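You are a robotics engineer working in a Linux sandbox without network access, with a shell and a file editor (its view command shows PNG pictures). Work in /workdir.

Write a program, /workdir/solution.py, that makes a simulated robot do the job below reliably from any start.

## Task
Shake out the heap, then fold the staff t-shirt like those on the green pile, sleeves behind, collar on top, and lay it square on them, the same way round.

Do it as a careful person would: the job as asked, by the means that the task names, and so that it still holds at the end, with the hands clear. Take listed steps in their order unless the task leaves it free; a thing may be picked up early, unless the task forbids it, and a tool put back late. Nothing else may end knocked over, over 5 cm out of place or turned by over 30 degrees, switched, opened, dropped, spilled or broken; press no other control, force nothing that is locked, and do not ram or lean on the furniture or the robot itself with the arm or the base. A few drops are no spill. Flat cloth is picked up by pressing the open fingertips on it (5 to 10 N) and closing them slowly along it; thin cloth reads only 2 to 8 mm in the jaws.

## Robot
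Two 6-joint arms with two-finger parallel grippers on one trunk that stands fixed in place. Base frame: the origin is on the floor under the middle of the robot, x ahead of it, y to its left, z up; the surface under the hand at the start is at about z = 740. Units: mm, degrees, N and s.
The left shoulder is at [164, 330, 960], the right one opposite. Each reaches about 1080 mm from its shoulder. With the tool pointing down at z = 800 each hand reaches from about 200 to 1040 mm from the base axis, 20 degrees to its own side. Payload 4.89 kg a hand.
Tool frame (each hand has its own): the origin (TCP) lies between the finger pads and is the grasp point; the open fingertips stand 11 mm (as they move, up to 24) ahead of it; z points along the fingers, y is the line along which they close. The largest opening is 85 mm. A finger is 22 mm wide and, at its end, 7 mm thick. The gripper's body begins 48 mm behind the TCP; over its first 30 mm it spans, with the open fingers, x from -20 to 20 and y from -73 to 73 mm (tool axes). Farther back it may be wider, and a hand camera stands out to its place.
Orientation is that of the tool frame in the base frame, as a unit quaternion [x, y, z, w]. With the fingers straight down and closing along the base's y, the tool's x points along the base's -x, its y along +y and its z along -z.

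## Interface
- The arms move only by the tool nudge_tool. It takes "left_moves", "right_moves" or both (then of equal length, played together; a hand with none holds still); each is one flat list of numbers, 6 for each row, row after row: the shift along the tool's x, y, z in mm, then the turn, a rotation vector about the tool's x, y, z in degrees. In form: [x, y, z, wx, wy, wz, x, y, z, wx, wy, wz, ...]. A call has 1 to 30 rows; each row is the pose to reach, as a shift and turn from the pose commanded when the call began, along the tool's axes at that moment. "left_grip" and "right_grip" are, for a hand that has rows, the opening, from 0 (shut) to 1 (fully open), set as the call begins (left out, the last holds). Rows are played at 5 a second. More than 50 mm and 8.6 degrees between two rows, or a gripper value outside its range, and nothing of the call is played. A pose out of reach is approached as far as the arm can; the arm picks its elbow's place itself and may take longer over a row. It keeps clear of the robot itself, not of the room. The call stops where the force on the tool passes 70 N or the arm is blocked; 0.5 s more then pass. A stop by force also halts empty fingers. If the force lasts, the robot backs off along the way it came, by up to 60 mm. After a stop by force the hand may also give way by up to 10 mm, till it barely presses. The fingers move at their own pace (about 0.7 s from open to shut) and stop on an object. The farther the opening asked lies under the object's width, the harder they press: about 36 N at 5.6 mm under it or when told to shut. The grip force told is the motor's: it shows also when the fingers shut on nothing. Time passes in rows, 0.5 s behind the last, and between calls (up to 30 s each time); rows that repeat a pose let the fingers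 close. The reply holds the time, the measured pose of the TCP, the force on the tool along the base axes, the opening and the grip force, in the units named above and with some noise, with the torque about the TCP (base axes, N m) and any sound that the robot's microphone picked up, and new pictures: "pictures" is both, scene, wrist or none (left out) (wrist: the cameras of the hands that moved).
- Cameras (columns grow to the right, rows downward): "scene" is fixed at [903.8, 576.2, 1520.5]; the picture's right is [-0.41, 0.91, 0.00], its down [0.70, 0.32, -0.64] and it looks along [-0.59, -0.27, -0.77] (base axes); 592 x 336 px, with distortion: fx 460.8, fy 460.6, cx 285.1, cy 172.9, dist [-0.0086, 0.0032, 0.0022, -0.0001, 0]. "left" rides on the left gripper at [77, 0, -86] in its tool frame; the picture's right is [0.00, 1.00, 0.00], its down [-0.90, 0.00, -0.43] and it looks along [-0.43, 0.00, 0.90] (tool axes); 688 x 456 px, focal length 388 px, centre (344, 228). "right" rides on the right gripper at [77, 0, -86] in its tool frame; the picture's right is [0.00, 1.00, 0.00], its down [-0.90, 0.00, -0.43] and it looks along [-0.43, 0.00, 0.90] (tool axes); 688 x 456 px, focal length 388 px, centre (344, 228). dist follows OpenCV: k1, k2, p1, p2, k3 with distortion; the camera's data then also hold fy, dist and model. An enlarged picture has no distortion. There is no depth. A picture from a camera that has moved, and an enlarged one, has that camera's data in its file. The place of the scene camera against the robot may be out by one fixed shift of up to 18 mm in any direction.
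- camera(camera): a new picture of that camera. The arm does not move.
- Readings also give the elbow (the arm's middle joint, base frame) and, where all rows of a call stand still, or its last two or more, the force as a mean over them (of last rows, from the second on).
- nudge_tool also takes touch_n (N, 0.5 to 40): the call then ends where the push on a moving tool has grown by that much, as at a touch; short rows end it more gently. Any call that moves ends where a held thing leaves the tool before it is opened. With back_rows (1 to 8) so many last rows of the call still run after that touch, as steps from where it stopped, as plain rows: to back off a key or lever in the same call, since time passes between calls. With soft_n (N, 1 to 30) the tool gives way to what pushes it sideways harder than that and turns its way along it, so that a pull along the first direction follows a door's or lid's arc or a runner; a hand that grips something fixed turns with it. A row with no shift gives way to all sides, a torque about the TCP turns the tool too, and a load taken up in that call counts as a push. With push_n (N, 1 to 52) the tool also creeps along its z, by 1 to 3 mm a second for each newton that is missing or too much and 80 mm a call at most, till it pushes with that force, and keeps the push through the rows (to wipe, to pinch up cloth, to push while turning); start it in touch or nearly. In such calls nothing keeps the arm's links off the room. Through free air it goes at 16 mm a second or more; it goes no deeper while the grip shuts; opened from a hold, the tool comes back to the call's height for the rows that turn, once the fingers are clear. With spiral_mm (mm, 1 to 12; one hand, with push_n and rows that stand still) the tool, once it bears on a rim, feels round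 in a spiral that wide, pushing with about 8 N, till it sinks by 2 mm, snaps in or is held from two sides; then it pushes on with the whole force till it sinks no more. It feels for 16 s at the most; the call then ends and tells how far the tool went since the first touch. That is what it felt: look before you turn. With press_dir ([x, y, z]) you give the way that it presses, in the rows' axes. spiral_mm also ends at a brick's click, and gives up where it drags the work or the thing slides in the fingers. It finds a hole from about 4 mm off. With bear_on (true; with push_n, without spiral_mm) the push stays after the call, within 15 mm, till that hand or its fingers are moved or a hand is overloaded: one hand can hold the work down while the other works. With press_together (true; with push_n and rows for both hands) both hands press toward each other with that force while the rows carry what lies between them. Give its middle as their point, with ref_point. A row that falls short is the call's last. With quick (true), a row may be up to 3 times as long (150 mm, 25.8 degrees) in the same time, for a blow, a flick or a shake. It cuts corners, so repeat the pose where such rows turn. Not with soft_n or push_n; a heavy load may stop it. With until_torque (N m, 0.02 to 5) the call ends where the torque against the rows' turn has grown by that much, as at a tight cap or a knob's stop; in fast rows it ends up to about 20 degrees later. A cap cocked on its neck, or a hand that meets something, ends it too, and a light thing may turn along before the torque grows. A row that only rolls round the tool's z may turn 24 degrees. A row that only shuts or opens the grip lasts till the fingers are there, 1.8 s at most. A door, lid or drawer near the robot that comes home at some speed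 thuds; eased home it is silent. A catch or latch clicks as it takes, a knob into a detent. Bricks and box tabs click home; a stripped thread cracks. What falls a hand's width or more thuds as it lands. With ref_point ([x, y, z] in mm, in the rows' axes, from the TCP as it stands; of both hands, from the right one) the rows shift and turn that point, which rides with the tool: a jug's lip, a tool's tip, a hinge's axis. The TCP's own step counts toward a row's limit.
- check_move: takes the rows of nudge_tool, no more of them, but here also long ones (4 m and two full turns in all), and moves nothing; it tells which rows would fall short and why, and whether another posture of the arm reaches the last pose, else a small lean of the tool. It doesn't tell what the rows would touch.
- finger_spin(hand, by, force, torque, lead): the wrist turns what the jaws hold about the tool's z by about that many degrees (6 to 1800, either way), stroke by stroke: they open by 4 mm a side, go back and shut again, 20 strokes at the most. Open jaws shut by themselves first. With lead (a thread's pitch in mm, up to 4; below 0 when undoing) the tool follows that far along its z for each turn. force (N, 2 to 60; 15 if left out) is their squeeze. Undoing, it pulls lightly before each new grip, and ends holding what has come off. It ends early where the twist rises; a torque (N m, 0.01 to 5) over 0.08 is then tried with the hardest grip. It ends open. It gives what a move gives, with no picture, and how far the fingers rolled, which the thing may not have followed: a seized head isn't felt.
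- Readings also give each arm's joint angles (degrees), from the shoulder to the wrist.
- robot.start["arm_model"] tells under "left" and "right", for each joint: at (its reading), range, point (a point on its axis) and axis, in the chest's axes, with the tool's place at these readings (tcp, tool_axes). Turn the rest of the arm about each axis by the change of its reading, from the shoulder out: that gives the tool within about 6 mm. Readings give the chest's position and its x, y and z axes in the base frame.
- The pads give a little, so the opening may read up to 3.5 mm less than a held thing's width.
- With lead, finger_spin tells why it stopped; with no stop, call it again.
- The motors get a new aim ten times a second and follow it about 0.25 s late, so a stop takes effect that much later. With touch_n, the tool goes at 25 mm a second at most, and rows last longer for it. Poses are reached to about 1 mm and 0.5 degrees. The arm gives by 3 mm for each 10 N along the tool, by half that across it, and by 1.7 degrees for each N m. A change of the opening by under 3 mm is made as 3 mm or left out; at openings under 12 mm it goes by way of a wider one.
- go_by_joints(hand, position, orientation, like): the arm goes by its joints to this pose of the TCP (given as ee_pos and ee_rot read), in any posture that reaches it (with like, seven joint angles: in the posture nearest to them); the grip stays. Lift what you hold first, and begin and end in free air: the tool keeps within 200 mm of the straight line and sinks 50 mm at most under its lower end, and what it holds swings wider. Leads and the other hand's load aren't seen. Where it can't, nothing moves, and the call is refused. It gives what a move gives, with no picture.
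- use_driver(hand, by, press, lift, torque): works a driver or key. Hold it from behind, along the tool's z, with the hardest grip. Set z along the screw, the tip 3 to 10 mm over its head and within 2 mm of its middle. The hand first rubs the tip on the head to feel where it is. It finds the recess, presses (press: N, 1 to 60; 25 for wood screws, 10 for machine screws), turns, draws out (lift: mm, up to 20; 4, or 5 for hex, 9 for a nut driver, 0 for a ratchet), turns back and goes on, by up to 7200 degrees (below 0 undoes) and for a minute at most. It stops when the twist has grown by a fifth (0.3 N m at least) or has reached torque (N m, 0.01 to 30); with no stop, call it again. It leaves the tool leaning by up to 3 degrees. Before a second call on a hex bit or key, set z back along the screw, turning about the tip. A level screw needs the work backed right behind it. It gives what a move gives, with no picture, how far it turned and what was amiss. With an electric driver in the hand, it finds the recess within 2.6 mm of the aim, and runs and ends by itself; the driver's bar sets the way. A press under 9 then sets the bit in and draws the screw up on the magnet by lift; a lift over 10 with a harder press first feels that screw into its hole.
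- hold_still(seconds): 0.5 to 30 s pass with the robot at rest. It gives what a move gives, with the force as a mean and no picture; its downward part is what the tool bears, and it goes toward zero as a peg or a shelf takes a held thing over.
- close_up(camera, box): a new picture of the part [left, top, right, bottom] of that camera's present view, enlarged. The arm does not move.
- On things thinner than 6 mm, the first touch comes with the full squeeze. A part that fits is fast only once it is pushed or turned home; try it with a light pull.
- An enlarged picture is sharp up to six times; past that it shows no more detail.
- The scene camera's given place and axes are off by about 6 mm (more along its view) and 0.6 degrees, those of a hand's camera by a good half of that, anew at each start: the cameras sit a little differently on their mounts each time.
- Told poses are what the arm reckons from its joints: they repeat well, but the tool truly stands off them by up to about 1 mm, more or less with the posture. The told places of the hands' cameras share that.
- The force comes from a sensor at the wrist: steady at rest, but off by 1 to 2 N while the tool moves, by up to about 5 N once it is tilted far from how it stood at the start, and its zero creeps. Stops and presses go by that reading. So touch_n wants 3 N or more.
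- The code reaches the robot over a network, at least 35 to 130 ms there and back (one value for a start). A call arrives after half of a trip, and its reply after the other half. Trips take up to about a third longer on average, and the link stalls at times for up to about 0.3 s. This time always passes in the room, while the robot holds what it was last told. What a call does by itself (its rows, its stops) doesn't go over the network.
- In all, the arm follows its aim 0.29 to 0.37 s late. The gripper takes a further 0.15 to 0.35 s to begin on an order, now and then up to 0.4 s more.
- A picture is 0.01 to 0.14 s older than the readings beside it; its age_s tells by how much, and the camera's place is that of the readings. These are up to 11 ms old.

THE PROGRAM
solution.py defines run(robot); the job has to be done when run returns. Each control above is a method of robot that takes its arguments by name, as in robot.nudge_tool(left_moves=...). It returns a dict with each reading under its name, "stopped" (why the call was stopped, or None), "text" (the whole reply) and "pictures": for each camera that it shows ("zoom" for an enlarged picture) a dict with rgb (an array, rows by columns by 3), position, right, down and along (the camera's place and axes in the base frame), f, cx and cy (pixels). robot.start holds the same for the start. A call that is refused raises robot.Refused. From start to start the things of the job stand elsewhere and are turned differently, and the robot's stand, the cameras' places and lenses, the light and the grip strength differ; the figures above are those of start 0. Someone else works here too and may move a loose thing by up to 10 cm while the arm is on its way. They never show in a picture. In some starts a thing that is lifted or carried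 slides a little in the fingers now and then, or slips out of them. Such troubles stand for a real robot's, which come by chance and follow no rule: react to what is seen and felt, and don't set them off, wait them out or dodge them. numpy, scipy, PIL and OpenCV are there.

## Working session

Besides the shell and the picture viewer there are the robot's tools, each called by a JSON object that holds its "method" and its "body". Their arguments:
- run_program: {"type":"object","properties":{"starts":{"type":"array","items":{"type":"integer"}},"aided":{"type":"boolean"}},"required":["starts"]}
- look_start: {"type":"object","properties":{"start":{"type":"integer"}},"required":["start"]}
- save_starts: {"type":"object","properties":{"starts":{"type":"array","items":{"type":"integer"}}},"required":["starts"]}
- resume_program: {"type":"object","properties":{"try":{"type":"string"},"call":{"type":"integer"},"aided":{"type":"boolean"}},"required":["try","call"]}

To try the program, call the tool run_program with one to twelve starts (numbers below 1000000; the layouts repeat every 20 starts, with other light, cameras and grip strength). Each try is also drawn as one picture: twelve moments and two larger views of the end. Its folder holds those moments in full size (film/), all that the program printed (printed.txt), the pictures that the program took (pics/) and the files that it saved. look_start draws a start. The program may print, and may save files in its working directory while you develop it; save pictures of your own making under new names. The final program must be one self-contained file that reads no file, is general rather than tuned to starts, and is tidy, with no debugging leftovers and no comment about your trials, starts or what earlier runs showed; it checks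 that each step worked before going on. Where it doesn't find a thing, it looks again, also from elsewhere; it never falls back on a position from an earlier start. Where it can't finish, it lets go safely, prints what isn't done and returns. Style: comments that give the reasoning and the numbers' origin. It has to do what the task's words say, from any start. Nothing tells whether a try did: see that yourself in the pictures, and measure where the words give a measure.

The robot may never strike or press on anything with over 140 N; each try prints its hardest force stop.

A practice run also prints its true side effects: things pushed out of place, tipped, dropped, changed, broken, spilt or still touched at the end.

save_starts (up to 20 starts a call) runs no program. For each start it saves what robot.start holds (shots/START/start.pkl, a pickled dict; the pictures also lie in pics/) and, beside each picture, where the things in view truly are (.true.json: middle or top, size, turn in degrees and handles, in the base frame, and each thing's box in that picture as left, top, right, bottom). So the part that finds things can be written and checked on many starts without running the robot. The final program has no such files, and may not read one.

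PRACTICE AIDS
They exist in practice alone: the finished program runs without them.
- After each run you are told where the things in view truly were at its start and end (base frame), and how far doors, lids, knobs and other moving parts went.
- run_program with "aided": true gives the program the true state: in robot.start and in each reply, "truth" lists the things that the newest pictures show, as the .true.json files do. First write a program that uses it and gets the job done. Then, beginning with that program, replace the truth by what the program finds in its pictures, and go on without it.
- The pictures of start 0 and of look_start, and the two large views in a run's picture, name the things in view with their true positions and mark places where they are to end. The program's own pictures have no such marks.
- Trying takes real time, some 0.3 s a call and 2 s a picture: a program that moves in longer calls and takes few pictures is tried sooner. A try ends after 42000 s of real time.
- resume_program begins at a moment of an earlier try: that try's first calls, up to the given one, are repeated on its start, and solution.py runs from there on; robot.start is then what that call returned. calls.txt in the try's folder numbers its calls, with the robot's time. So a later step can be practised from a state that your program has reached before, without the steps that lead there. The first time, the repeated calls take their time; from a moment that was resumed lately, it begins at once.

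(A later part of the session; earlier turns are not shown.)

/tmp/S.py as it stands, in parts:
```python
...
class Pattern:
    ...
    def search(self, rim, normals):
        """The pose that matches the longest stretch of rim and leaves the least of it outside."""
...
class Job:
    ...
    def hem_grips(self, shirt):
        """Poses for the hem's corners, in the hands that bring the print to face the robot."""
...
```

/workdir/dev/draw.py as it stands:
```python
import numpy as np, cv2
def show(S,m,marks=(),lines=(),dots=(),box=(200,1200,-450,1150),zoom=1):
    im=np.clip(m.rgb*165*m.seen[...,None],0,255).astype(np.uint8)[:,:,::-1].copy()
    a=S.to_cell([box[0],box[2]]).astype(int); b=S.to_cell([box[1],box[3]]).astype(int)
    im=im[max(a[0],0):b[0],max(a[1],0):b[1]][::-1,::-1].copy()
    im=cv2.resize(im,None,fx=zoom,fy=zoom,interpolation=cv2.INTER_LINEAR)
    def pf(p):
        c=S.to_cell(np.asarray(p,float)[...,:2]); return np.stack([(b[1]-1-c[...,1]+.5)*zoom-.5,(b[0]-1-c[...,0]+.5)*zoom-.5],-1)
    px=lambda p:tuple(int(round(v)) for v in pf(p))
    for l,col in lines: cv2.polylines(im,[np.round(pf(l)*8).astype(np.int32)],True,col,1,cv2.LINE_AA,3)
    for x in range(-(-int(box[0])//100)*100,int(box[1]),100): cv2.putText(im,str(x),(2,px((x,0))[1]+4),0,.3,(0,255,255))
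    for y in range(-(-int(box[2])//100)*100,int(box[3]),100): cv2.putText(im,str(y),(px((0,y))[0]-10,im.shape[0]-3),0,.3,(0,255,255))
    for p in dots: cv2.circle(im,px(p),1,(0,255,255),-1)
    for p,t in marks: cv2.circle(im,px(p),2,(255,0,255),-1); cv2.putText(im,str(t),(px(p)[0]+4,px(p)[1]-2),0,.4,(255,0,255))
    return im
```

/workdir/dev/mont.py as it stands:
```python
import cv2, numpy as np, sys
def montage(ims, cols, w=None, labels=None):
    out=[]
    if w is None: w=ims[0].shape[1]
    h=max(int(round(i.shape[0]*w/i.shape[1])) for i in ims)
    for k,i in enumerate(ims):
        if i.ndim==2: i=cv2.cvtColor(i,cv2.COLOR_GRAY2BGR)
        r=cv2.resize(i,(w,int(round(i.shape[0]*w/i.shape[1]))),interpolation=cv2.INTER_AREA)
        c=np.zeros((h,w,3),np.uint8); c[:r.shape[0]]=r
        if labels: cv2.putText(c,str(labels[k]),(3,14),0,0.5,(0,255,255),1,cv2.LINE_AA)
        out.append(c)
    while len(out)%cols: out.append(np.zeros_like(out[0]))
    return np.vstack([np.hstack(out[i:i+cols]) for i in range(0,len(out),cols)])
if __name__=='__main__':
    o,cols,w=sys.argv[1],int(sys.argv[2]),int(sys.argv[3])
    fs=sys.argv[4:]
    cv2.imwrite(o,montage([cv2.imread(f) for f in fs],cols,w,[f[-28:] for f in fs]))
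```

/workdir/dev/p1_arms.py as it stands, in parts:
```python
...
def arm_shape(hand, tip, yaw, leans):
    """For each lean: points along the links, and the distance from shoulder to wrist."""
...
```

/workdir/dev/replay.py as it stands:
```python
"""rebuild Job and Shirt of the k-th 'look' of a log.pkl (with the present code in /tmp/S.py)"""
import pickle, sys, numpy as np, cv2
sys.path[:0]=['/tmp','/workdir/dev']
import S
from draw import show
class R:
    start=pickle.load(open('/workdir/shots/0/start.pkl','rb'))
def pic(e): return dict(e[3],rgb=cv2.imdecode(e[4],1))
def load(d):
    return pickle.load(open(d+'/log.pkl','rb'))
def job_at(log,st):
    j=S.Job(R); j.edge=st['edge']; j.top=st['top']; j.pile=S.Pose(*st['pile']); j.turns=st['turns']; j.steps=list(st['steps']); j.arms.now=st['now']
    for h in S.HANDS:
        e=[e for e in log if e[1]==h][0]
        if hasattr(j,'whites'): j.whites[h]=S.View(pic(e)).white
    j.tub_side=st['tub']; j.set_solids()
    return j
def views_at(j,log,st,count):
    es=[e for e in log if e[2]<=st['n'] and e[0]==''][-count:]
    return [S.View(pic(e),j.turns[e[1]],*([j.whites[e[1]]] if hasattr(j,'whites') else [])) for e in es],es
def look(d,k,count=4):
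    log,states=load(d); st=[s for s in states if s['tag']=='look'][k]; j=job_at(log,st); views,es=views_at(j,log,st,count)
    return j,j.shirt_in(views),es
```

View /tmp/m.png

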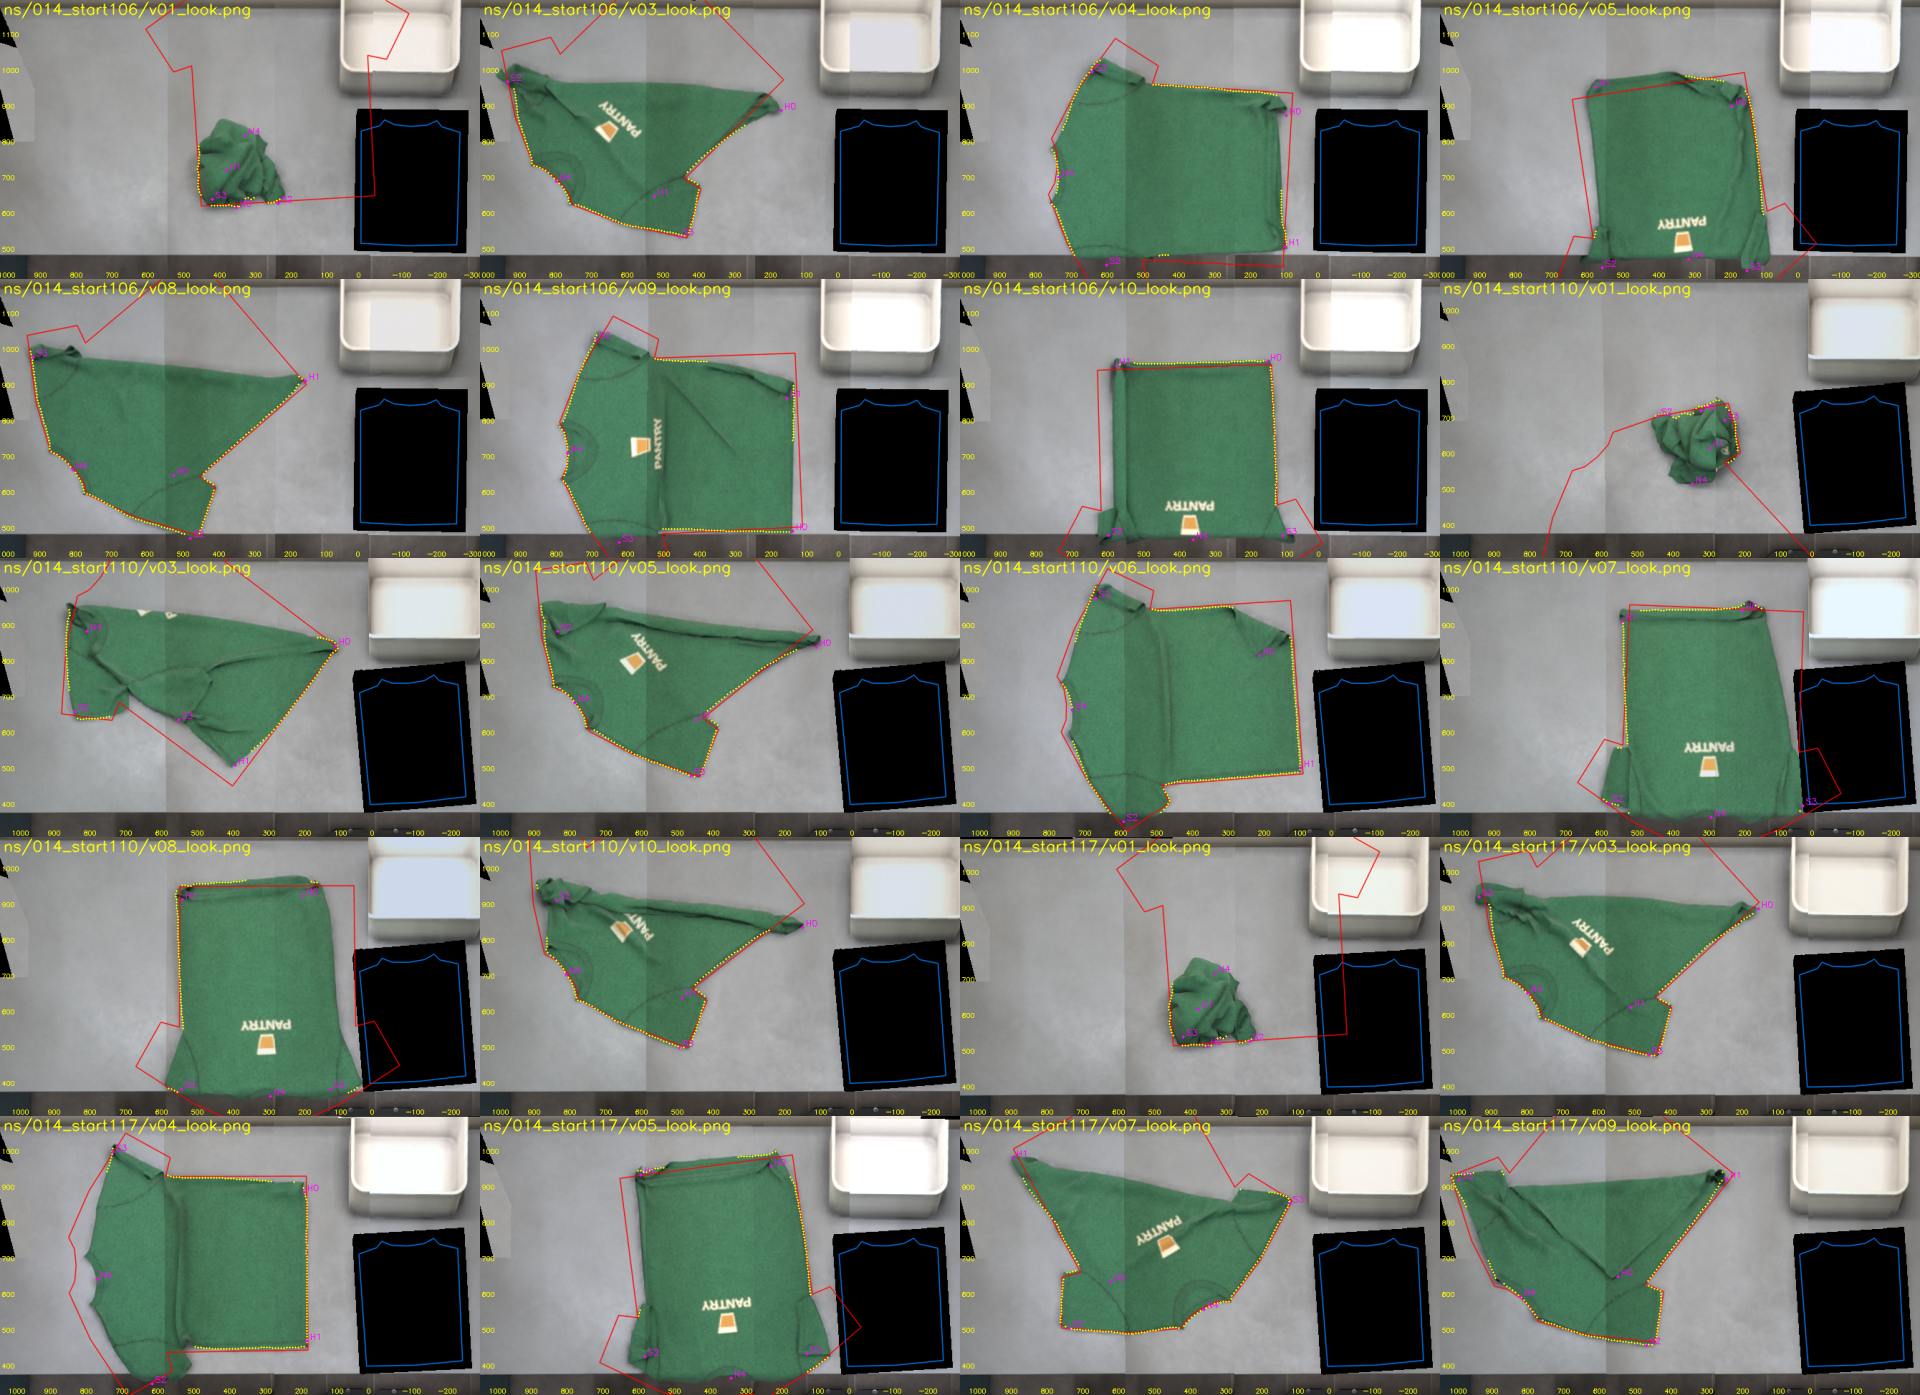

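View /tmp/m2.png

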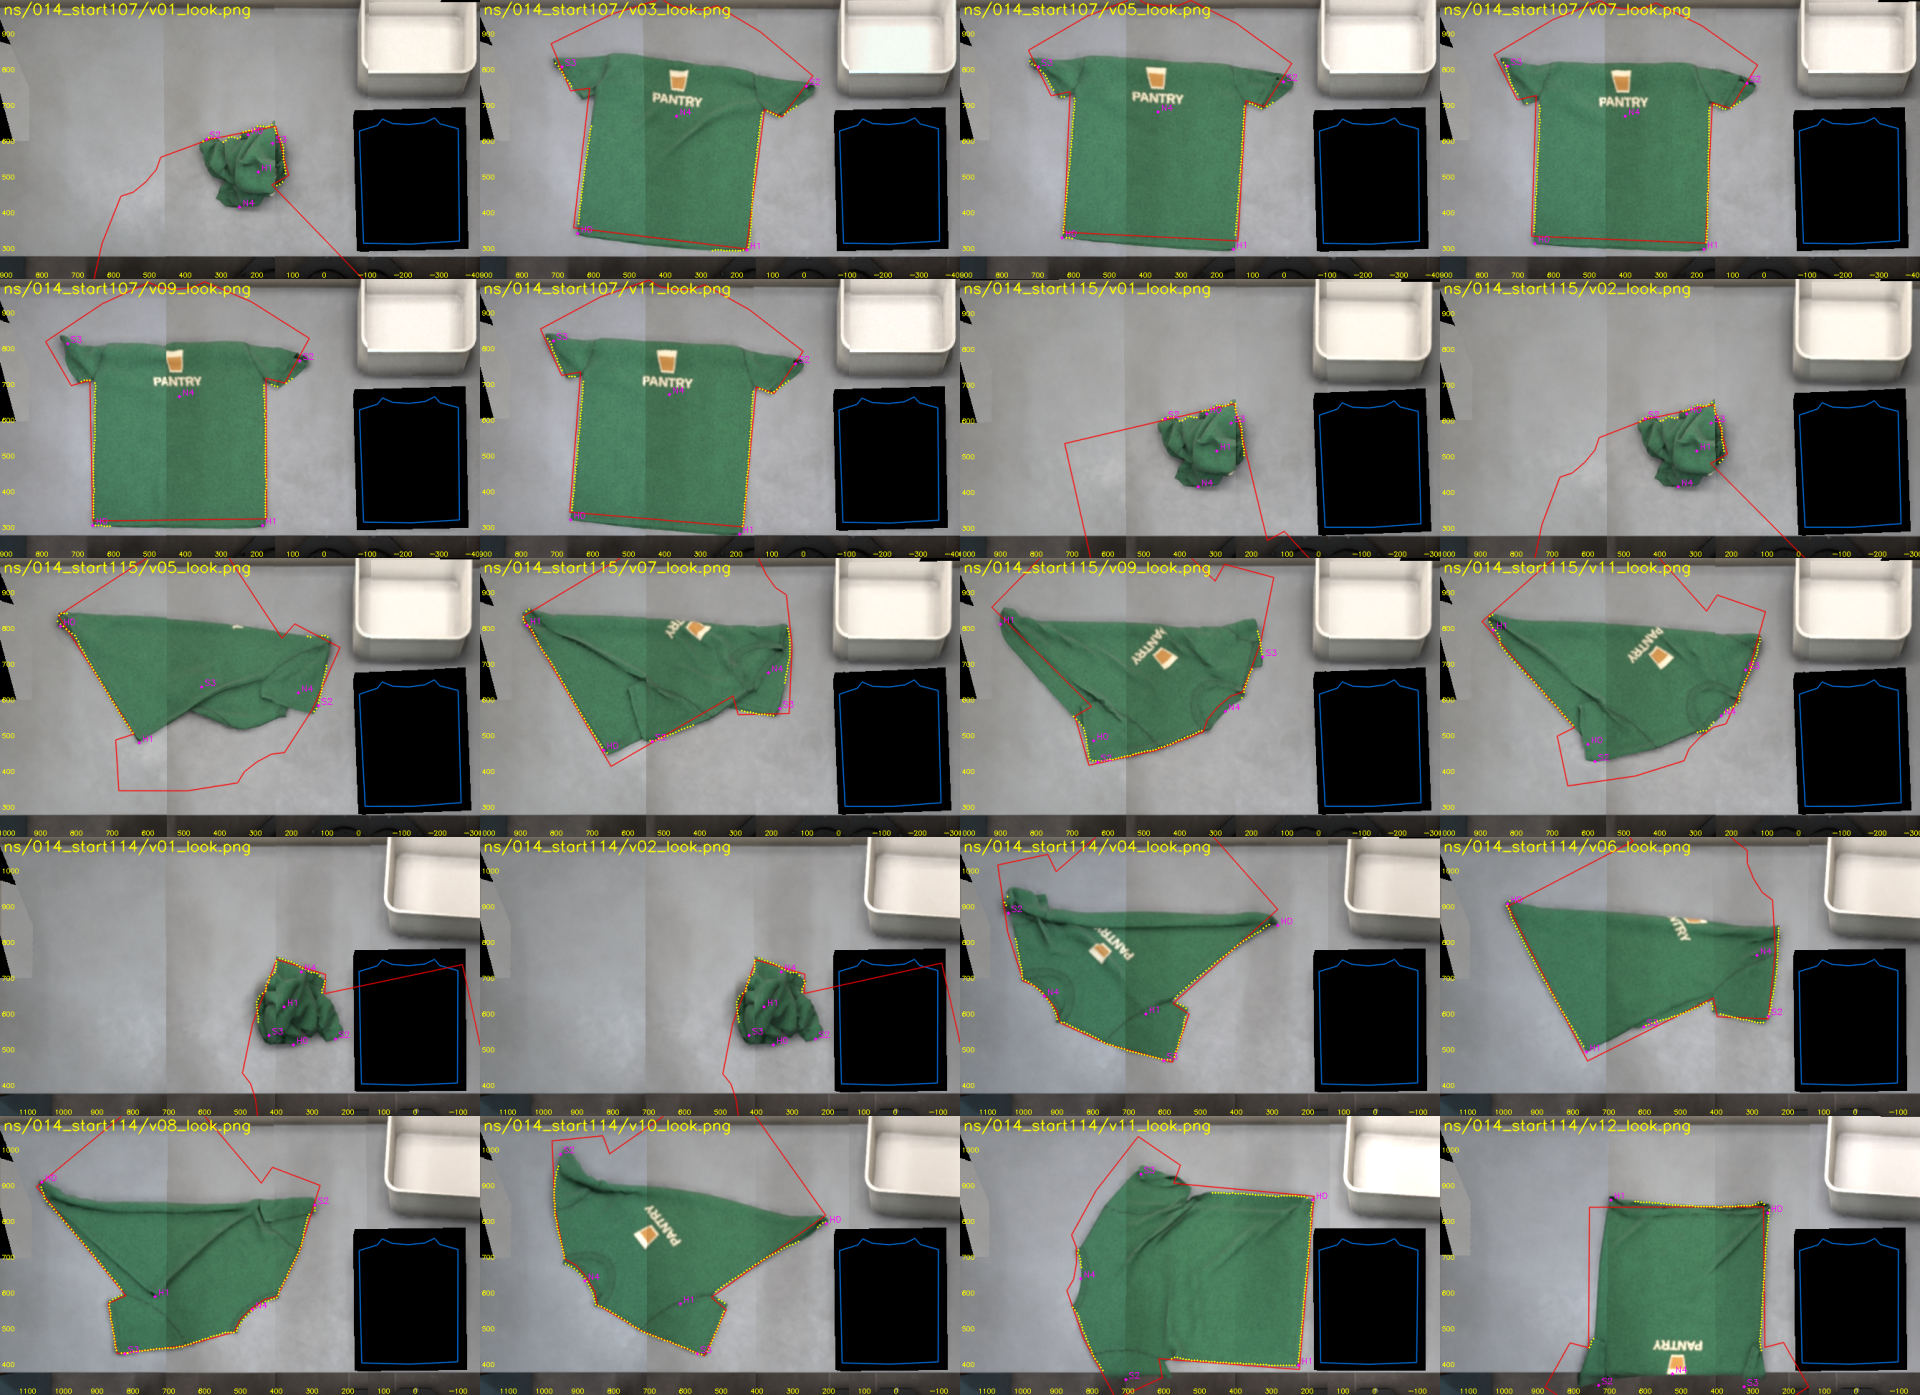

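View /tmp/m3.png

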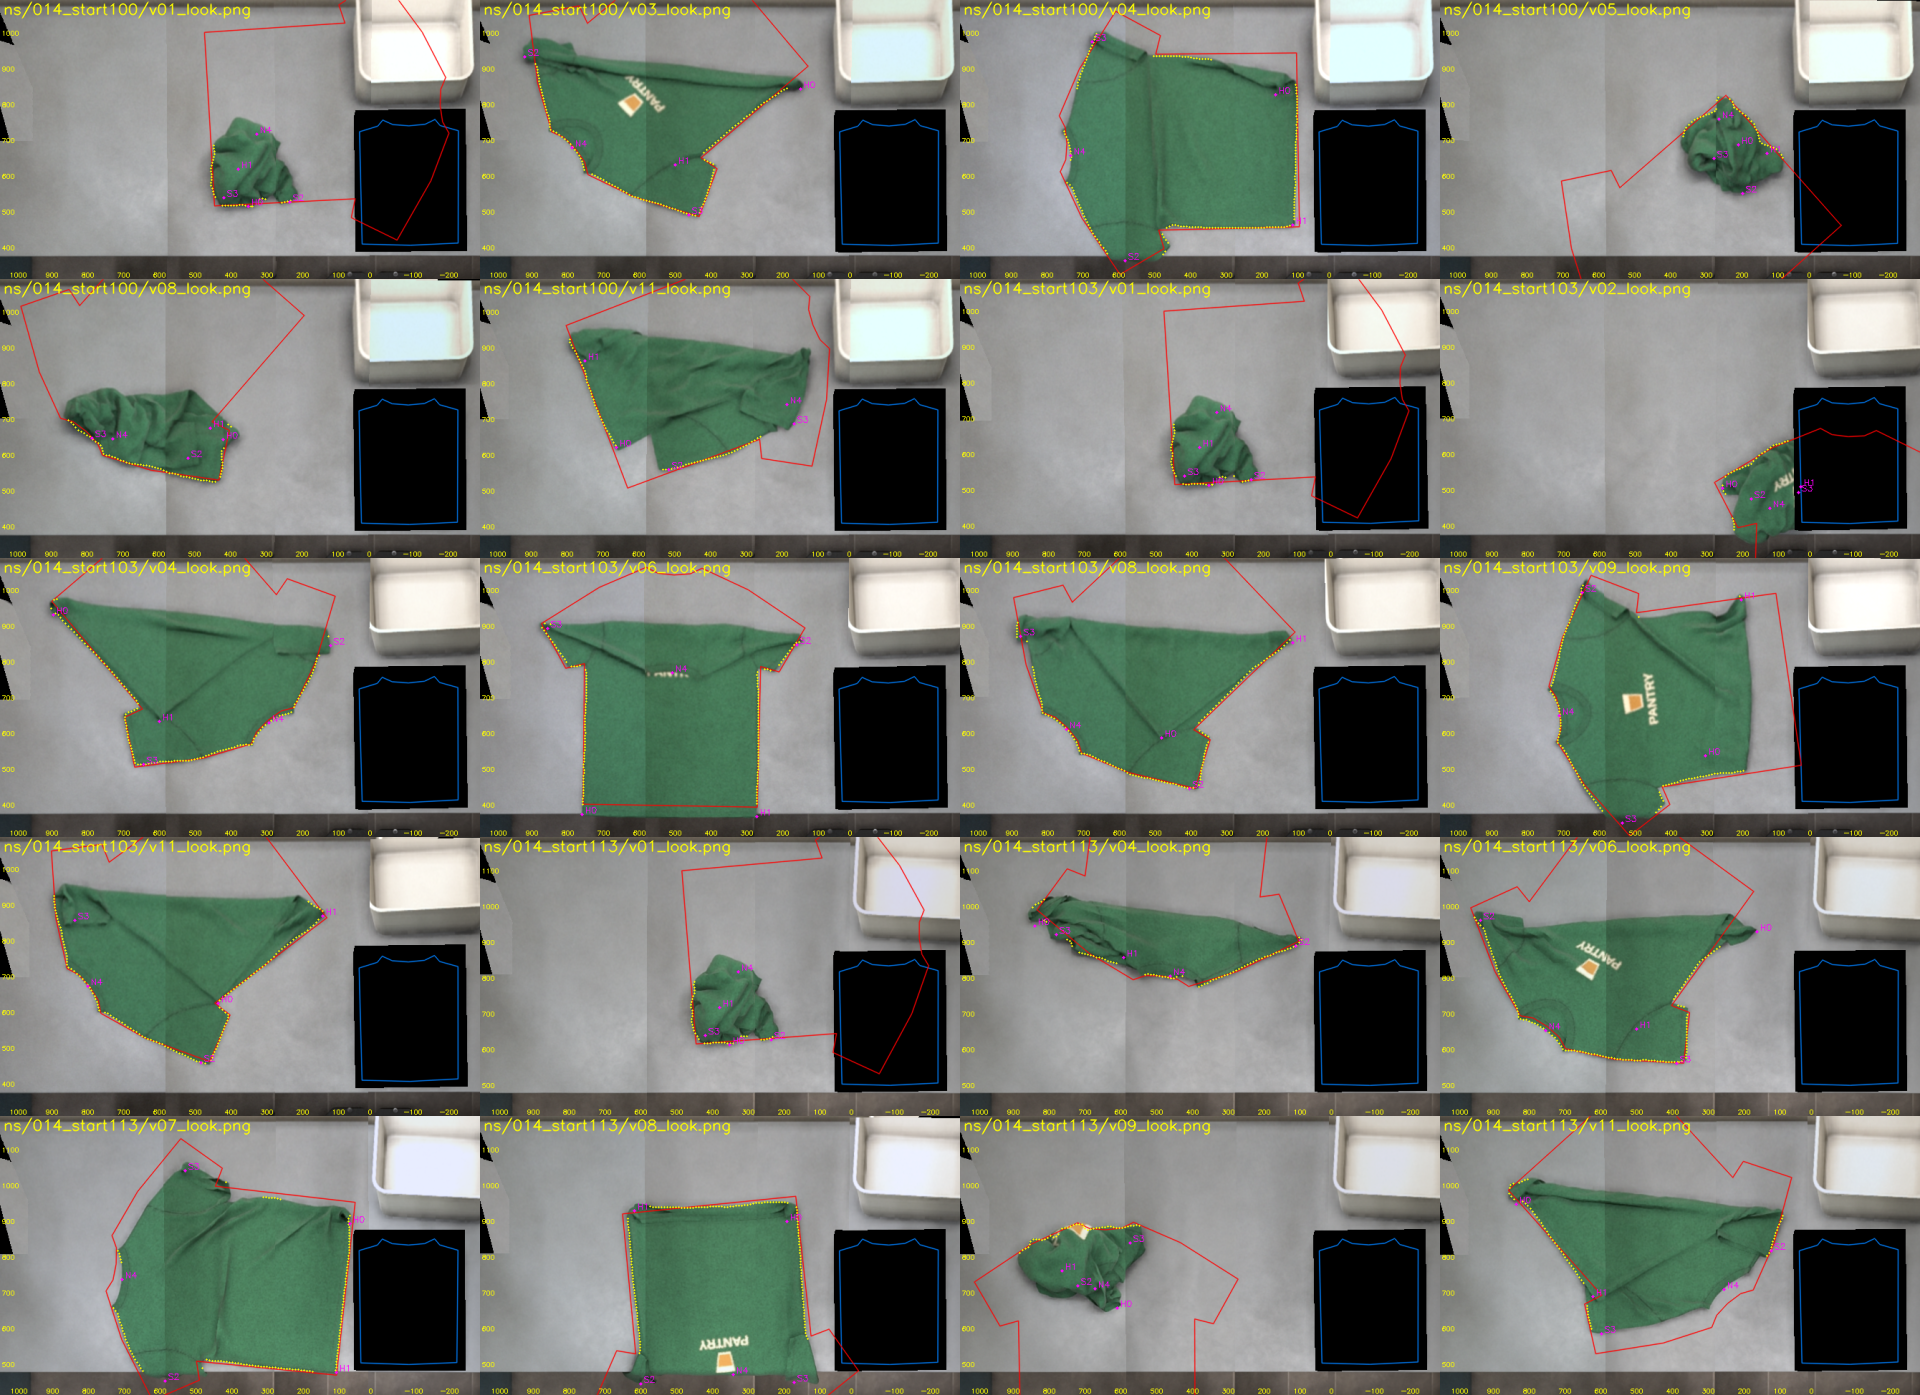

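```bash
cd /workdir; cat > /tmp/d.py <<'E'
import sys; sys.path.insert(0,'/workdir/dev')
from replay import *
np.set_printoptions(linewidth=200,suppress=True)
log,states=load('/workdir/runs/014_start101'); print([(s['tag'],s['n']) for s in states][:12])
k=[i for i,s in enumerate([s for s in states if s['tag']=='look']) if s['n']>=60][0]
j,sh,es=look('/workdir/runs/014_start101',k)
p=j.hem_grips(sh); print(p, j.tub_side, j.side, j.edge)
tip,yaw,lean=p['right']; shape,_=S.arm_shape('right',tip,yaw,np.array([lean])); print(shape[0][[0,5,11,17,23,29,30,35,41,47]].round())
print([t for e in es for t in e[5] or [] if 'tub' in t['name']][:1])
E
python /tmp/d.py; grep -n 'passed its limit' runs/014_start101/log.txt | grep -v Setback | cut -c1-110; grep -B1 'passed its limit at 2' runs/014_start101/log.txt | grep '^\[' | cut -c1-200;  ls runs/014_start101/film
```

```text
[('look', 16), ('look', 27), ('tail', 33), ('hang', 38), ('laid', 40), ('look', 49), ('hang', 54), ('laid', 56), ('look', 64), ('look', 74), ('look', 84), ('look', 93)]
{'left': (array([490.93016635, 146.04882441, 755.        ]), 39.68623296400932, array([0., 0.])), 'right': (array([916.67106582, 114.85882421, 755.        ]), 0.9942168053936484, array([31.99518245,  0.55524755]))} 38.0 -4.499797366358962 421.57635467980293
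[[  -5. -298.  960.]
 [ 364. -102. 1039.]
 [ 429. -224. 1039.]
 [ 762.  -47.  932.]
 [ 699.   71.  932.]
 [ 776.  112.  981.]
 [ 765.  112.  998.]
 [ 867.  114.  835.]
 [ 909.  115.  767.]
 [ 793.  113.  807.]]
[]
60:     stopped in row 3 (right hand): the force on the tool passed its limit at 83 N (the readings are from a
70:     stopped in row 3 (right hand): the force on the tool passed its limit at 84 N (the readings are from a
79:     stopped in row 8 (right hand): the force on the tool passed its limit at 246 N (the readings are from 
89:     stopped in row 3 (right hand): the force on the tool passed its limit at 96 N (the readings are from a
99:     stopped in row 3 (right hand): the force on the tool passed its limit at 93 N (the readings are from a
108:     stopped in row 8 (right hand): the force on the tool passed its limit at 292 N (the readings are from
118:     stopped in row 3 (right hand): the force on the tool passed its limit at 102 N (the readings are from
127:     stopped in row 8 (right hand): the force on the tool passed its limit at 256 N (the readings are from
137:     stopped in row 3 (right hand): the force on the tool passed its limit at 88 N (the readings are from 
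146:     stopped in row 8 (right hand): the force on the tool passed its limit at 180 N (the readings are from
156:     stopped in row 3 (right hand): the force on the tool passed its limit at 104 N (the readings are from
166:     stopped in row 3 (right hand): the force on the tool passed its limit at 97 N (the readings are from 
[85 pinch 8] t=127.6 real=2990 l:[492, 142, 829] L0 F[0.4, 0.6, -0.5] w41.9 r:[905, 111, 834] L29 F[-1.8, 0.2, 4.0] w42.2
[114 pinch 8] t=162.6 real=3120 l:[492, 146, 829] L0 F[-0.1, -0.5, -0.7] w41.9 r:[905, 112, 833] L29 F[-0.3, 0.1, 0.5] w42.2
[133 pinch 8] t=184.9 real=3196 l:[493, 142, 830] L0 F[0.6, 0.1, -1.2] w41.9 r:[905, 112, 833] L29 F[-1.4, 1.5, 4.6] w42.2
00_0s.png
01_18s.png
02_40s.png
03_53s.png
04_71s.png
05_86s.png
06_106s.png
07_128s.png
08_152s.png
09_171s.png
10_202s.png
11_237s.png
```

```bash
cd /workdir; for s in 100 103 106 113 114 115; do echo == $s; grep -B5 -A2 'Setback' runs/014_start$s/log.txt | grep -v 'truth\|look' | cut -c1-330; done
```

```text
== 100
[54 pinch 3] t=86.5 real=2724 l:[480, 129, 764] L0 F[-1.1, 0.3, 8.0] w42.7 r:[845, 135, 768] L20 F[-0.4, 0.9, 8.0] w42.7
[55 pinch 8] t=88.8 real=2831 l:[479, 129, 801] L0 F[0.3, 0.1, -0.1] w2.4 r:[845, 134, 803] L20 F[0.6, 0.5, -0.1] w2.4
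[56 hang 12] t=92.1 real=2956 l:[328, 537, 1405] L0 F[0.2, -0.4, -1.0] w2.4 r:[322, 165, 1404] L20 F[1.4, 0.0, 0.4] w2.4
[57 hang 19] t=96.2 real=3074 l:[328, 597, 1406] L0 F[-0.1, 0.3, 0.0] w0.0 r:[325, 107, 1404] L12 F[0.5, -0.5, 0.0] w2.4
     stopped in row 17 (right hand): the force on the tool changed by as much as was asked; the commanded pose now lies on the row's line, as far along as the tool got ["stopped in row 17 (right hand): the force on the tool changed by as much as was asked; the commanded pose now lies on the row's line, as far along as the tool g
  Setback: the cloth slipped out
[58 recover 1] t=97.0 real=3102 l:[328, 597, 1406] L0 F[0.0, 0.2, -0.2] w0.0 r:[325, 108, 1405] L12 F[0.1, 0.2, -0.3] w2.4
[59 recover 16] t=101.0 real=3263 l:[462, 797, 1243] L0 F[0.3, 0.6, -0.1] w0.0 r:[698, 231, 841] L10 F[1.3, 0.2, 1.8] w2.4
--
[81 pinch 7] t=139.4 real=4562 l:[798, 947, 824] L10 F[0.1, -0.5, 0.0] w3.1 r:[636, 325, 804] L12 F[0.8, -0.3, 0.7] w42.3
[82 pinch 3] t=140.9 real=4624 l:[797, 947, 824] L10 F[0.0, 0.0, -0.4] w3.1 r:[636, 324, 766] L12 F[0.3, -0.2, 4.4] w42.3
[83 pinch 8] t=143.1 real=4717 l:[798, 947, 824] L10 F[0.0, 0.2, -0.1] w3.1 r:[636, 323, 802] L12 F[0.1, -0.2, -0.1] w4.9
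[84 hang 10] t=145.8 real=4826 l:[661, 904, 1118] L0 F[0.1, 0.0, -0.9] w3.1 r:[546, 271, 1118] L10 F[0.9, 0.0, 0.3] w0.0
     stopped in row 5 (right hand): the held thing left the tool; the commanded pose is now the measured one ['stopped in row 5 (right hand): the held thing left the tool; the commanded pose is now the measured one']
  Setback: the cloth slipped out
[85 recover 3] t=147.1 real=4882 l:[661, 892, 1321] L30 F[-0.2, 1.1, -1.0] w3.1 r:[547, 271, 1117] L10 F[0.8, 0.0, 1.4] w0.0
[86 recover 15] t=151.6 real=5076 l:[703, 798, 846] L0 F[0.1, 0.3, -0.1] w3.1 r:[462, -212, 1243] L0 F[0.6, 0.3, 0.3] w0.0
== 103
[17 pinch 7] t=18.6 real=65 l:[548, 237, 800] L0 F[0.0, 0.3, 0.0] w41.7 r:[460, -209, 1243] L0 F[0.1, -0.5, -0.9] w85.2
[18 pinch 3] t=19.9 real=124 l:[551, 241, 766] L1 F[0.6, -0.4, 8.5] w42.8 r:[460, -209, 1243] L0 F[0.0, -0.2, -0.7] w85.2
[19 pinch 8] t=22.2 real=274 l:[550, 242, 802] L0 F[0.0, 0.5, -0.8] w5.3 r:[460, -209, 1243] L0 F[0.1, -0.9, -0.5] w85.2
[20 draw_out 18] t=24.9 real=423 l:[489, 128, 1579] L40 F[-0.3, -0.2, -3.6] w0.0 r:[461, -209, 1243] L0 F[-0.3, -1.1, -0.8] w85.2
     stopped in row 10 (left hand): the held thing left the tool; the commanded pose is now the measured one ['stopped in row 10 (left hand): the held thing left the tool; the commanded pose is now the measured one']
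  Setback: the cloth slipped out
[21 recover 1] t=25.7 real=464 l:[488, 128, 1580] L40 F[-0.5, 0.0, -3.6] w0.0 r:[460, -209, 1243] L0 F[-0.3, -0.3, -0.7] w85.2
== 106
[130 pinch 12] t=218.8 real=6906 l:[936, 561, 802] L0 F[0.7, -0.8, 0.4] w42.0 r:[935, 157, 802] L44 F[-2.4, 2.2, -1.1] w42.0
[131 pinch 3] t=220.1 real=6949 l:[935, 562, 764] L0 F[-0.7, -0.9, 6.7] w42.3 r:[936, 157, 766] L44 F[-2.1, 1.7, 4.2] w42.0
[132 pinch 8] t=222.4 real=7052 l:[935, 562, 801] L0 F[-0.3, -0.9, -0.5] w3.3 r:[935, 157, 802] L44 F[-2.8, 1.3, -2.3] w4.5
[133 hang 14] t=226.1 real=7200 l:[562, 556, 1417] L10 F[0.3, -0.5, -1.2] w2.7 r:[640, 140, 1414] L56 F[-4.1, 0.5, 0.2] w2.4
     None ['right hand out of reach, approached as far as the arm can: row 11 (row 11: joint 6 at its end (1 is at the shoulder); short by 70.0 mm and 1.0 degrees)']
  Setback: a move was cut short: out of reach
[134 recover 3] t=228.4 real=7268 l:[562, 556, 1417] L10 F[0.4, -0.3, -1.9] w2.7 r:[639, 140, 1416] L56 F[-4.3, 1.0, 0.2] w40.5
[135 recover 1] t=229.3 real=7290 l:[562, 556, 1417] L10 F[-0.1, -0.7, -1.7] w2.7 r:[639, 140, 1416] L56 F[-4.5, 1.3, 0.2] w40.5
== 113
[96 pinch 8] t=173.2 real=5422 l:[618, 593, 801] L0 F[0.1, -0.7, 0.2] w42.5 r:[668, 164, 801] L0 F[-0.4, -0.4, 0.3] w42.0
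[97 pinch 3] t=174.6 real=5456 l:[619, 594, 765] L0 F[-0.9, -1.1, 6.2] w42.8 r:[667, 166, 764] L0 F[-0.4, -0.7, 5.5] w42.5
[98 pinch 8] t=177.6 real=5574 l:[618, 593, 801] L0 F[-0.1, -0.9, -1.0] w4.8 r:[667, 165, 801] L0 F[-0.2, -0.6, -1.5] w0.0
  Setback: a pinch came up empty
[99 recover 8] t=180.1 real=5658 l:[617, 592, 1324] L0 F[0.4, -0.6, -2.0] w4.8 r:[663, 165, 1064] L10 F[-0.4, 0.8, -0.8] w0.0
[100 recover 15] t=183.9 real=5816 l:[805, 803, 845] L0 F[0.5, -0.4, -0.3] w3.2 r:[566, -207, 1244] L0 F[-0.3, -0.2, 0.3] w0.0
== 114
[17 pinch 7] t=15.8 real=100 l:[734, 385, 800] L0 F[0.0, 0.4, -0.3] w42.3 r:[465, -84, 1244] L0 F[1.0, 0.5, 0.3] w85.0
[18 pinch 3] t=17.1 real=150 l:[736, 388, 762] L0 F[-0.7, 0.2, 2.8] w42.3 r:[464, -84, 1244] L0 F[1.0, 1.0, -0.1] w85.0
[19 pinch 8] t=19.4 real=275 l:[736, 388, 801] L0 F[0.1, 0.1, -0.9] w0.0 r:[465, -84, 1244] L0 F[0.6, 1.2, -0.4] w85.0
  Setback: a pinch came up empty
[20 recover 4] t=20.9 real=301 l:[736, 387, 1064] L0 F[0.4, 0.4, -0.9] w0.0 r:[465, -84, 1244] L0 F[1.0, 0.4, -0.6] w85.0
== 115
[17 pinch 7] t=16.6 real=88 l:[633, 260, 801] L0 F[-0.1, 0.1, 0.1] w42.5 r:[368, -244, 1244] L0 F[0.0, 0.0, 1.3] w85.2
[18 pinch 3] t=17.9 real=141 l:[634, 261, 762] L0 F[0.1, 0.7, 2.4] w42.5 r:[368, -243, 1244] L0 F[0.4, 0.4, 1.4] w85.2
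[19 pinch 8] t=20.3 real=265 l:[634, 261, 801] L0 F[-0.3, 0.5, -0.2] w0.0 r:[368, -243, 1244] L0 F[0.0, 0.5, 1.3] w85.2
  Setback: a pinch came up empty
[20 recover 4] t=21.8 real=296 l:[633, 260, 1063] L0 F[-0.3, 0.2, 0.0] w0.0 r:[368, -243, 1244] L0 F[-0.2, -0.4, 0.5] w85.2
```

```bash
cd /workdir; cat > dev/pinches.py <<'E'
import re,glob,sys
for f in sorted(glob.glob(f'/workdir/runs/{sys.argv[1]}_start*/log.txt')):
    L=[l for l in open(f) if l.startswith(('[','  done','  Setb'))]; out=[]
    P=lambda l:[(float(m[0]),float(m[1]),int(m[2])) for m in [(b,c,a) for a,b,c in re.findall(r'L(\d+) F\[[^,]*, [^,]*, ([^\]]*)\] w([\d.]+)',l)]]
    for i,l in enumerate(L):
        if l.startswith('[') and ' pinch' in l and i+1<len(L) and L[i+1].startswith('[') and ' pinch' not in L[i+1] and ' pinch' in L[i-1]:
            on,cl=P(L[i-1]),P(l); k=i+1
            while k<len(L) and L[k].startswith('[') and not re.search(' (pinch|release|recover)',L[k]): k+=1
            end=P(L[k-1]); name=next((x.split(':')[1].strip()[:12] for x in L[i:] if not x.startswith('[')),'')
            out.append(name+' '+' '.join(f'{"lr"[h]}:F{on[h][0]:.0f}L{on[h][2]}>{cl[h][1]}>{end[h][1]}' for h in (0,1) if 30<on[h][1]<84))
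    print(f.split('/')[-2]); print('\n'.join('    '+o for o in out))
E
python dev/pinches.py 014
```

```text
014_start100
    shake_out l:F13L1>4.5>3.8
    shake_out r:F5L4>5.2>5.2
    lay_by_side l:F7L0>3.5>3.5 r:F5L20>4.5>4.5
    the cloth sl l:F8L0>2.4>0.0 r:F8L20>2.4>2.4
    the cloth sl l:F11L0>5.6>5.2
    the cloth sl l:F10L0>4.9>3.1
    the cloth sl r:F4L12>4.9>0.0
    shake_out l:F15L1>6.6>5.9
    shake_out l:F11L0>4.5>2.8
    shake_out r:F5L16>8.0>7.7
     l:F7L0>4.5>4.5
014_start101
    a move was c l:F10L0>3.5>3.2
    a move was c r:F8L0>4.8>4.5
    lay_by_side l:F7L0>4.5>4.5 r:F4L40>2.6>2.6
014_start103
    the cloth sl l:F8L1>5.3>0.0
    shake_out l:F8L0>6.0>5.3
    shake_out r:F6L4>6.5>6.5
    shake_out l:F7L1>5.3>4.8
    shake_out r:F5L0>4.1>4.1
    shake_out l:F4L12>4.1>3.6
    shake_out r:F4L0>2.4>2.4
    lay_by_side l:F15L0>2.7>2.7 r:F4L20>4.1>3.6
    shake_out l:F9L0>3.2>3.2
    shake_out r:F5L4>4.1>4.1
014_start106
    shake_out l:F8L1>4.8>3.9
    shake_out r:F3L12>3.6>3.6
    lay_by_side l:F8L0>3.6>3.9 r:F5L36>3.6>3.6
    lay_by_hem l:F7L0>3.3>2.1 r:F5L32>4.5>3.6
    shake_out l:F13L0>3.9>3.9
    shake_out l:F5L0>3.6>3.6
    shake_out r:F2L12>2.1>2.1
    lay_by_side l:F11L0>3.3>3.3 r:F4L40>4.5>4.5
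    lay_by_hem l:F7L12>3.9>3.9 r:F6L0>3.9>3.9
    a move was c l:F7L0>3.3>2.7 r:F4L44>4.5>2.4
014_start107
    shake_out l:F6L0>1.5>1.5
    shake_out r:F8L0>3.6>3.6
    shake_out l:F4L0>3.6>3.6
    shake_out r:F7L0>3.2>3.2
    shake_out l:F1L0>3.2>3.2
    shake_out r:F5L0>3.2>3.2
    shake_out l:F2L0>3.6>3.6
    shake_out r:F5L0>4.4>4.4
    shake_out l:F2L0>3.6>3.6
    shake_out r:F5L0>3.6>3.6
     l:F4L0>3.6>3.6
014_start108
    shake_out l:F10L0>5.0>4.7
    shake_out r:F5L0>4.3>4.0
    lay_by_side l:F7L0>4.3>5.0 r:F2L20>5.0>5.0
    lay_by_hem l:F7L0>2.5>2.5 r:F7L24>4.3>4.3
    lay_by_hem l:F6L0>3.6>3.6 r:F6L36>4.3>4.3
    fold_hem_und l:F7L0>4.3>4.7 r:F6L0>5.0>5.8
    lay_on_pile l:F10L0>2.2>2.2 r:F10L0>2.5>2.5
014_start110
    shake_out l:F15L0>3.9>3.6
    shake_out r:F4L8>3.6>3.6
    shake_out l:F7L0>3.6>3.6
    shake_out r:F6L0>3.9>3.9
    lay_by_side l:F8L0>3.6>3.6 r:F5L16>3.9>3.9
    lay_by_hem l:F9L0>2.7>2.7 r:F6L24>5.7>3.3
    lay_by_hem l:F7L0>3.6>3.6 r:F-1L45>3.3>3.3
    shake_out l:F12L0>3.9>3.9
    shake_out r:F5L0>3.6>3.6
     l:F10L0>3.3>3.3 r:F2L20>3.3>3.3
014_start113
    shake_out l:F10L0>4.8>4.0
    shake_out l:F8L0>4.0>3.5
    shake_out r:F2L28>3.2>2.8
    shake_out l:F4L0>4.0>4.0
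    shake_out r:F5L0>5.5>5.5
    lay_by_side l:F7L0>3.2>3.2 r:F0L44>4.8>3.5
    lay_by_hem l:F8L0>3.5>3.5 r:F3L32>5.2>4.8
    shake_out l:F8L0>4.8>4.0
    shake_out r:F4L12>4.0>4.0
014_start114
    shake_out l:F9L1>4.9>4.5
    shake_out r:F3L16>4.9>4.9
    shake_out l:F4L0>4.5>4.5
    shake_out r:F7L12>4.9>4.9
    shake_out l:F3L24>3.8>3.8
    shake_out r:F6L0>4.9>4.9
    shake_out l:F8L0>7.3>6.6
    shake_out r:F3L16>2.8>2.8
    lay_by_side l:F6L0>4.9>4.9 r:F2L20>3.1>3.1
    lay_by_hem l:F9L0>2.8>3.1 r:F5L36>2.8>2.4
014_start115
    shake_out l:F11L0>4.0>3.7
    shake_out l:F14L1>4.3>4.0
    shake_out r:F10L0>5.6>5.3
    shake_out l:F7L0>2.5>2.5
    shake_out r:F9L0>4.3>4.7
    shake_out l:F4L0>2.5>2.5
    shake_out r:F6L0>4.3>4.3
    shake_out l:F4L0>3.1>3.1
    shake_out r:F8L0>4.7>4.7
     l:F3L0>2.8>2.8
     r:F6L0>4.7>4.7
014_start117
    shake_out l:F11L0>4.5>3.9
    shake_out r:F6L4>6.0>5.7
    lay_by_side l:F8L0>4.8>5.1 r:F5L32>3.3>2.7
    lay_by_hem l:F8L0>2.4>2.4 r:F6L40>4.8>3.6
    shake_out l:F5L0>4.5>3.3
    shake_out r:F5L0>3.3>3.3
    shake_out l:F6L0>5.1>4.8
    shake_out r:F6L4>2.4>2.4
    shake_out l:F9L0>4.8>2.7
    shake_out r:F6L0>5.7>5.7
014_start119
    shake_out l:F11L1>4.8>4.0
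    shake_out r:F7L0>4.0>4.0
    lay_by_side l:F5L0>3.2>3.2 r:F5L4>3.6>3.6
    lay_by_hem l:F9L0>2.8>2.8 r:F3L8>4.0>3.6
    fold_hem_und l:F8L0>3.6>4.0 r:F6L0>4.0>4.4
    lay_on_pile l:F11L0>5.2>2.8 r:F8L0>3.2>3.2
```

```bash
cd /workdir; python - <<'E'
import json,glob
for s in range(20):
    T=[t for k in (s,s+20,s+40) for f in glob.glob(f'shots/{k}/pics/*.true.json') for t in json.load(open(f))['things']]
    tub=[t for t in T if 'tub' in t['name']]; p=max([t for t in T if 'folded' in t['name']],key=lambda t:t['centre'][2])
    print(s,p['centre'],p['size'],p['yaw'],{k:v for k,v in tub[0].items() if k not in('name','box')} if tub else None)
print([t for t in T if 'staff' in t['name']][0])
E
head -c 1500 runs/014_start119/calls.txt; cat runs/014_start119/printed.txt | tail -3; python dev/mont.py /tmp/m.png 2 800 runs/014_start101/v04_look.png runs/014_start101/film/07_128s.png
```

```text
0 [585.0, -94.0, 769.0] [286.0, 372.0, 20.0] -89.0 None
1 [634.0, -147.0, 769.0] [286.0, 372.0, 20.0] -89.0 None
2 [589.0, -164.0, 769.0] [286.0, 372.0, 20.0] -89.0 None
3 [585.0, -94.0, 769.0] [286.0, 372.0, 20.0] -89.0 None
4 [542.0, -116.0, 769.0] [286.0, 372.0, 20.0] -87.0 {'centre': [887.0, -109.0, 790.0], 'size': [300.0, 230.0, 100.0], 'yaw': -91.0, 'tilt': 0, 'foot_top_z': [740.0, 840.0]}
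5 [572.0, -94.0, 769.0] [286.0, 372.0, 20.0] -89.0 None
6 [685.0, -125.0, 769.0] [286.0, 372.0, 20.0] -90.0 None
7 [491.0, -224.0, 769.0] [286.0, 372.0, 20.0] -88.0 {'centre': [840.0, -228.0, 790.0], 'size': [300.0, 230.0, 100.0], 'yaw': -90.0, 'tilt': 0, 'foot_top_z': [740.0, 840.0]}
8 [592.0, -142.0, 769.0] [286.0, 372.0, 20.0] -90.0 None
9 [523.0, -141.0, 769.0] [286.0, 372.0, 20.0] -89.0 None
10 [582.0, -100.0, 769.0] [286.0, 372.0, 20.0] -85.0 None
11 [530.0, -134.0, 769.0] [286.0, 372.0, 20.0] -85.0 {'centre': [869.0, -87.0, 790.0], 'size': [300.0, 230.0, 100.0], 'yaw': -92.0, 'tilt': 0, 'foot_top_z': [740.0, 840.0]}
12 [585.0, -107.0, 769.0] [286.0, 372.0, 20.0] -88.0 None
13 [675.0, -89.0, 769.0] [286.0, 372.0, 20.0] -89.0 None
14 [578.0, 34.0, 769.0] [286.0, 372.0, 20.0] -89.0 None
15 [480.0, -131.0, 769.0] [286.0, 372.0, 20.0] -87.0 {'centre': [820.0, -120.0, 790.0], 'size': [300.0, 230.0, 100.0], 'yaw': -91.0, 'tilt': 0, 'foot_top_z': [740.0, 840.0]}
16 [591.0, -111.0, 769.0] [286.0, 372.0, 20.0] -90.0 None
17 [579.0, -103.0, 769.0] [286.0, 372.0, 20.0] -86.0 None
18 [632.0, -124.0, 769.0] [286.0, 372.0, 20.0] -85.0 None
19 [527.0, -170.0, 769.0] [286.0, 372.0, 20.0] -89.0 None
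{'name': 'green staff t-shirt', 'centre': [557.0, 312.0, 784.0], 'corners': [[666.0, 241.0, 750.0], [620.0, 388.0, 801.0], [466.0, 383.0, 743.0], [491.0, 167.0, 747.0]], 'top_z': 884.0, 'own_corners': [[463.0, 304.0, 744.0], [568.0, 331.0, 742.0], [476.0, 187.0, 752.0], [488.0, 372.0, 741.0]], 'lies_open': 0.12, 'neck': [666.0, 281.0, 745.0], 'box': [153, 218, 279, 336]}
1 1.6 s nudge_tool
2 1.7 s camera
3 1.8 s camera
4 3.9 s nudge_tool
5 4.0 s camera
6 4.1 s camera
7 6.8 s nudge_tool
8 6.9 s camera
9 7.0 s camera
10 9.9 s nudge_tool
11 9.9 s camera
12 10.0 s camera
13 11.8 s nudge_tool
14 11.8 s camera
15 13.3 s nudge_tool
16 13.4 s camera
17 15.9 s nudge_tool
18 17.2 s nudge_tool
19 19.5 s nudge_tool
20 23.8 s nudge_tool
21 28.2 s nudge_tool
22 28.3 s camera
23 31.2 s nudge_tool
24 32.5 s nudge_tool
25 34.8 s nudge_tool
26 37.5 s nudge_tool
27 40.6 s nudge_tool
28 40.7 s camera
29 44.8 s nudge_tool
30 46.9 s nudge_tool
31 49.0 s nudge_tool
32 49.2 s camera
33 49.3 s camera
34 51.0 s nudge_tool
35 51.1 s camera
36 52.6 s nudge_tool
37 52.6 s camera
38 55.2 s nudge_tool
39 56.5 s nudge_tool
40 59.0 s nudge_tool
41 62.1 s nudge_tool
42 64.8 s nudge_tool
43 64.9 s camera
44 69.6 s nudge_tool
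45 71.5 s nudge_tool
46 73.6 s nudge_tool
47 73.7 s camera
48 73.8 s camera
49 75.5 s nudge_tool
50 75.6 s camera
51 77.1 s nudge_tool
52 77.1 s camera
53 79.8 s nudge_tool
54 81.1 s nudge_tool
55 83.4 s nudge_tool
56 86.7 s nudge_tool
57 89.0 s nudge_tool
58 89.0 s camera
59 93.4 s nudge_tool
60 95.4 s nudge_tool
61 97.9 s nudge_tool
62 97.9 s camera
63 98.0 s camera
64 99.7 s nudge_tool
65 99.8 s camera
66 101.3 s nudge_tool
67 101.3 s camera
68 104.0 s nudge_tool
69 105.3 s nudge_tool
70 107.6 s nudge_tool
71 110.5 s nudge_tool
72 110.6 s camera
73 110.7 s camera
74 110.8 s camera
75 114.1 s nudge_tool
76 114.2 s camera
77 114.2 s camera
78 116.1 s nudgorder -1 fault 0 leaning 2
done: lay_on_pile
turns {'left': array([ 0.34020708,  0.33825844, -0.04433317]), 'right': array([ 0.52294393,  0.20868072, -0.02905387])}
```

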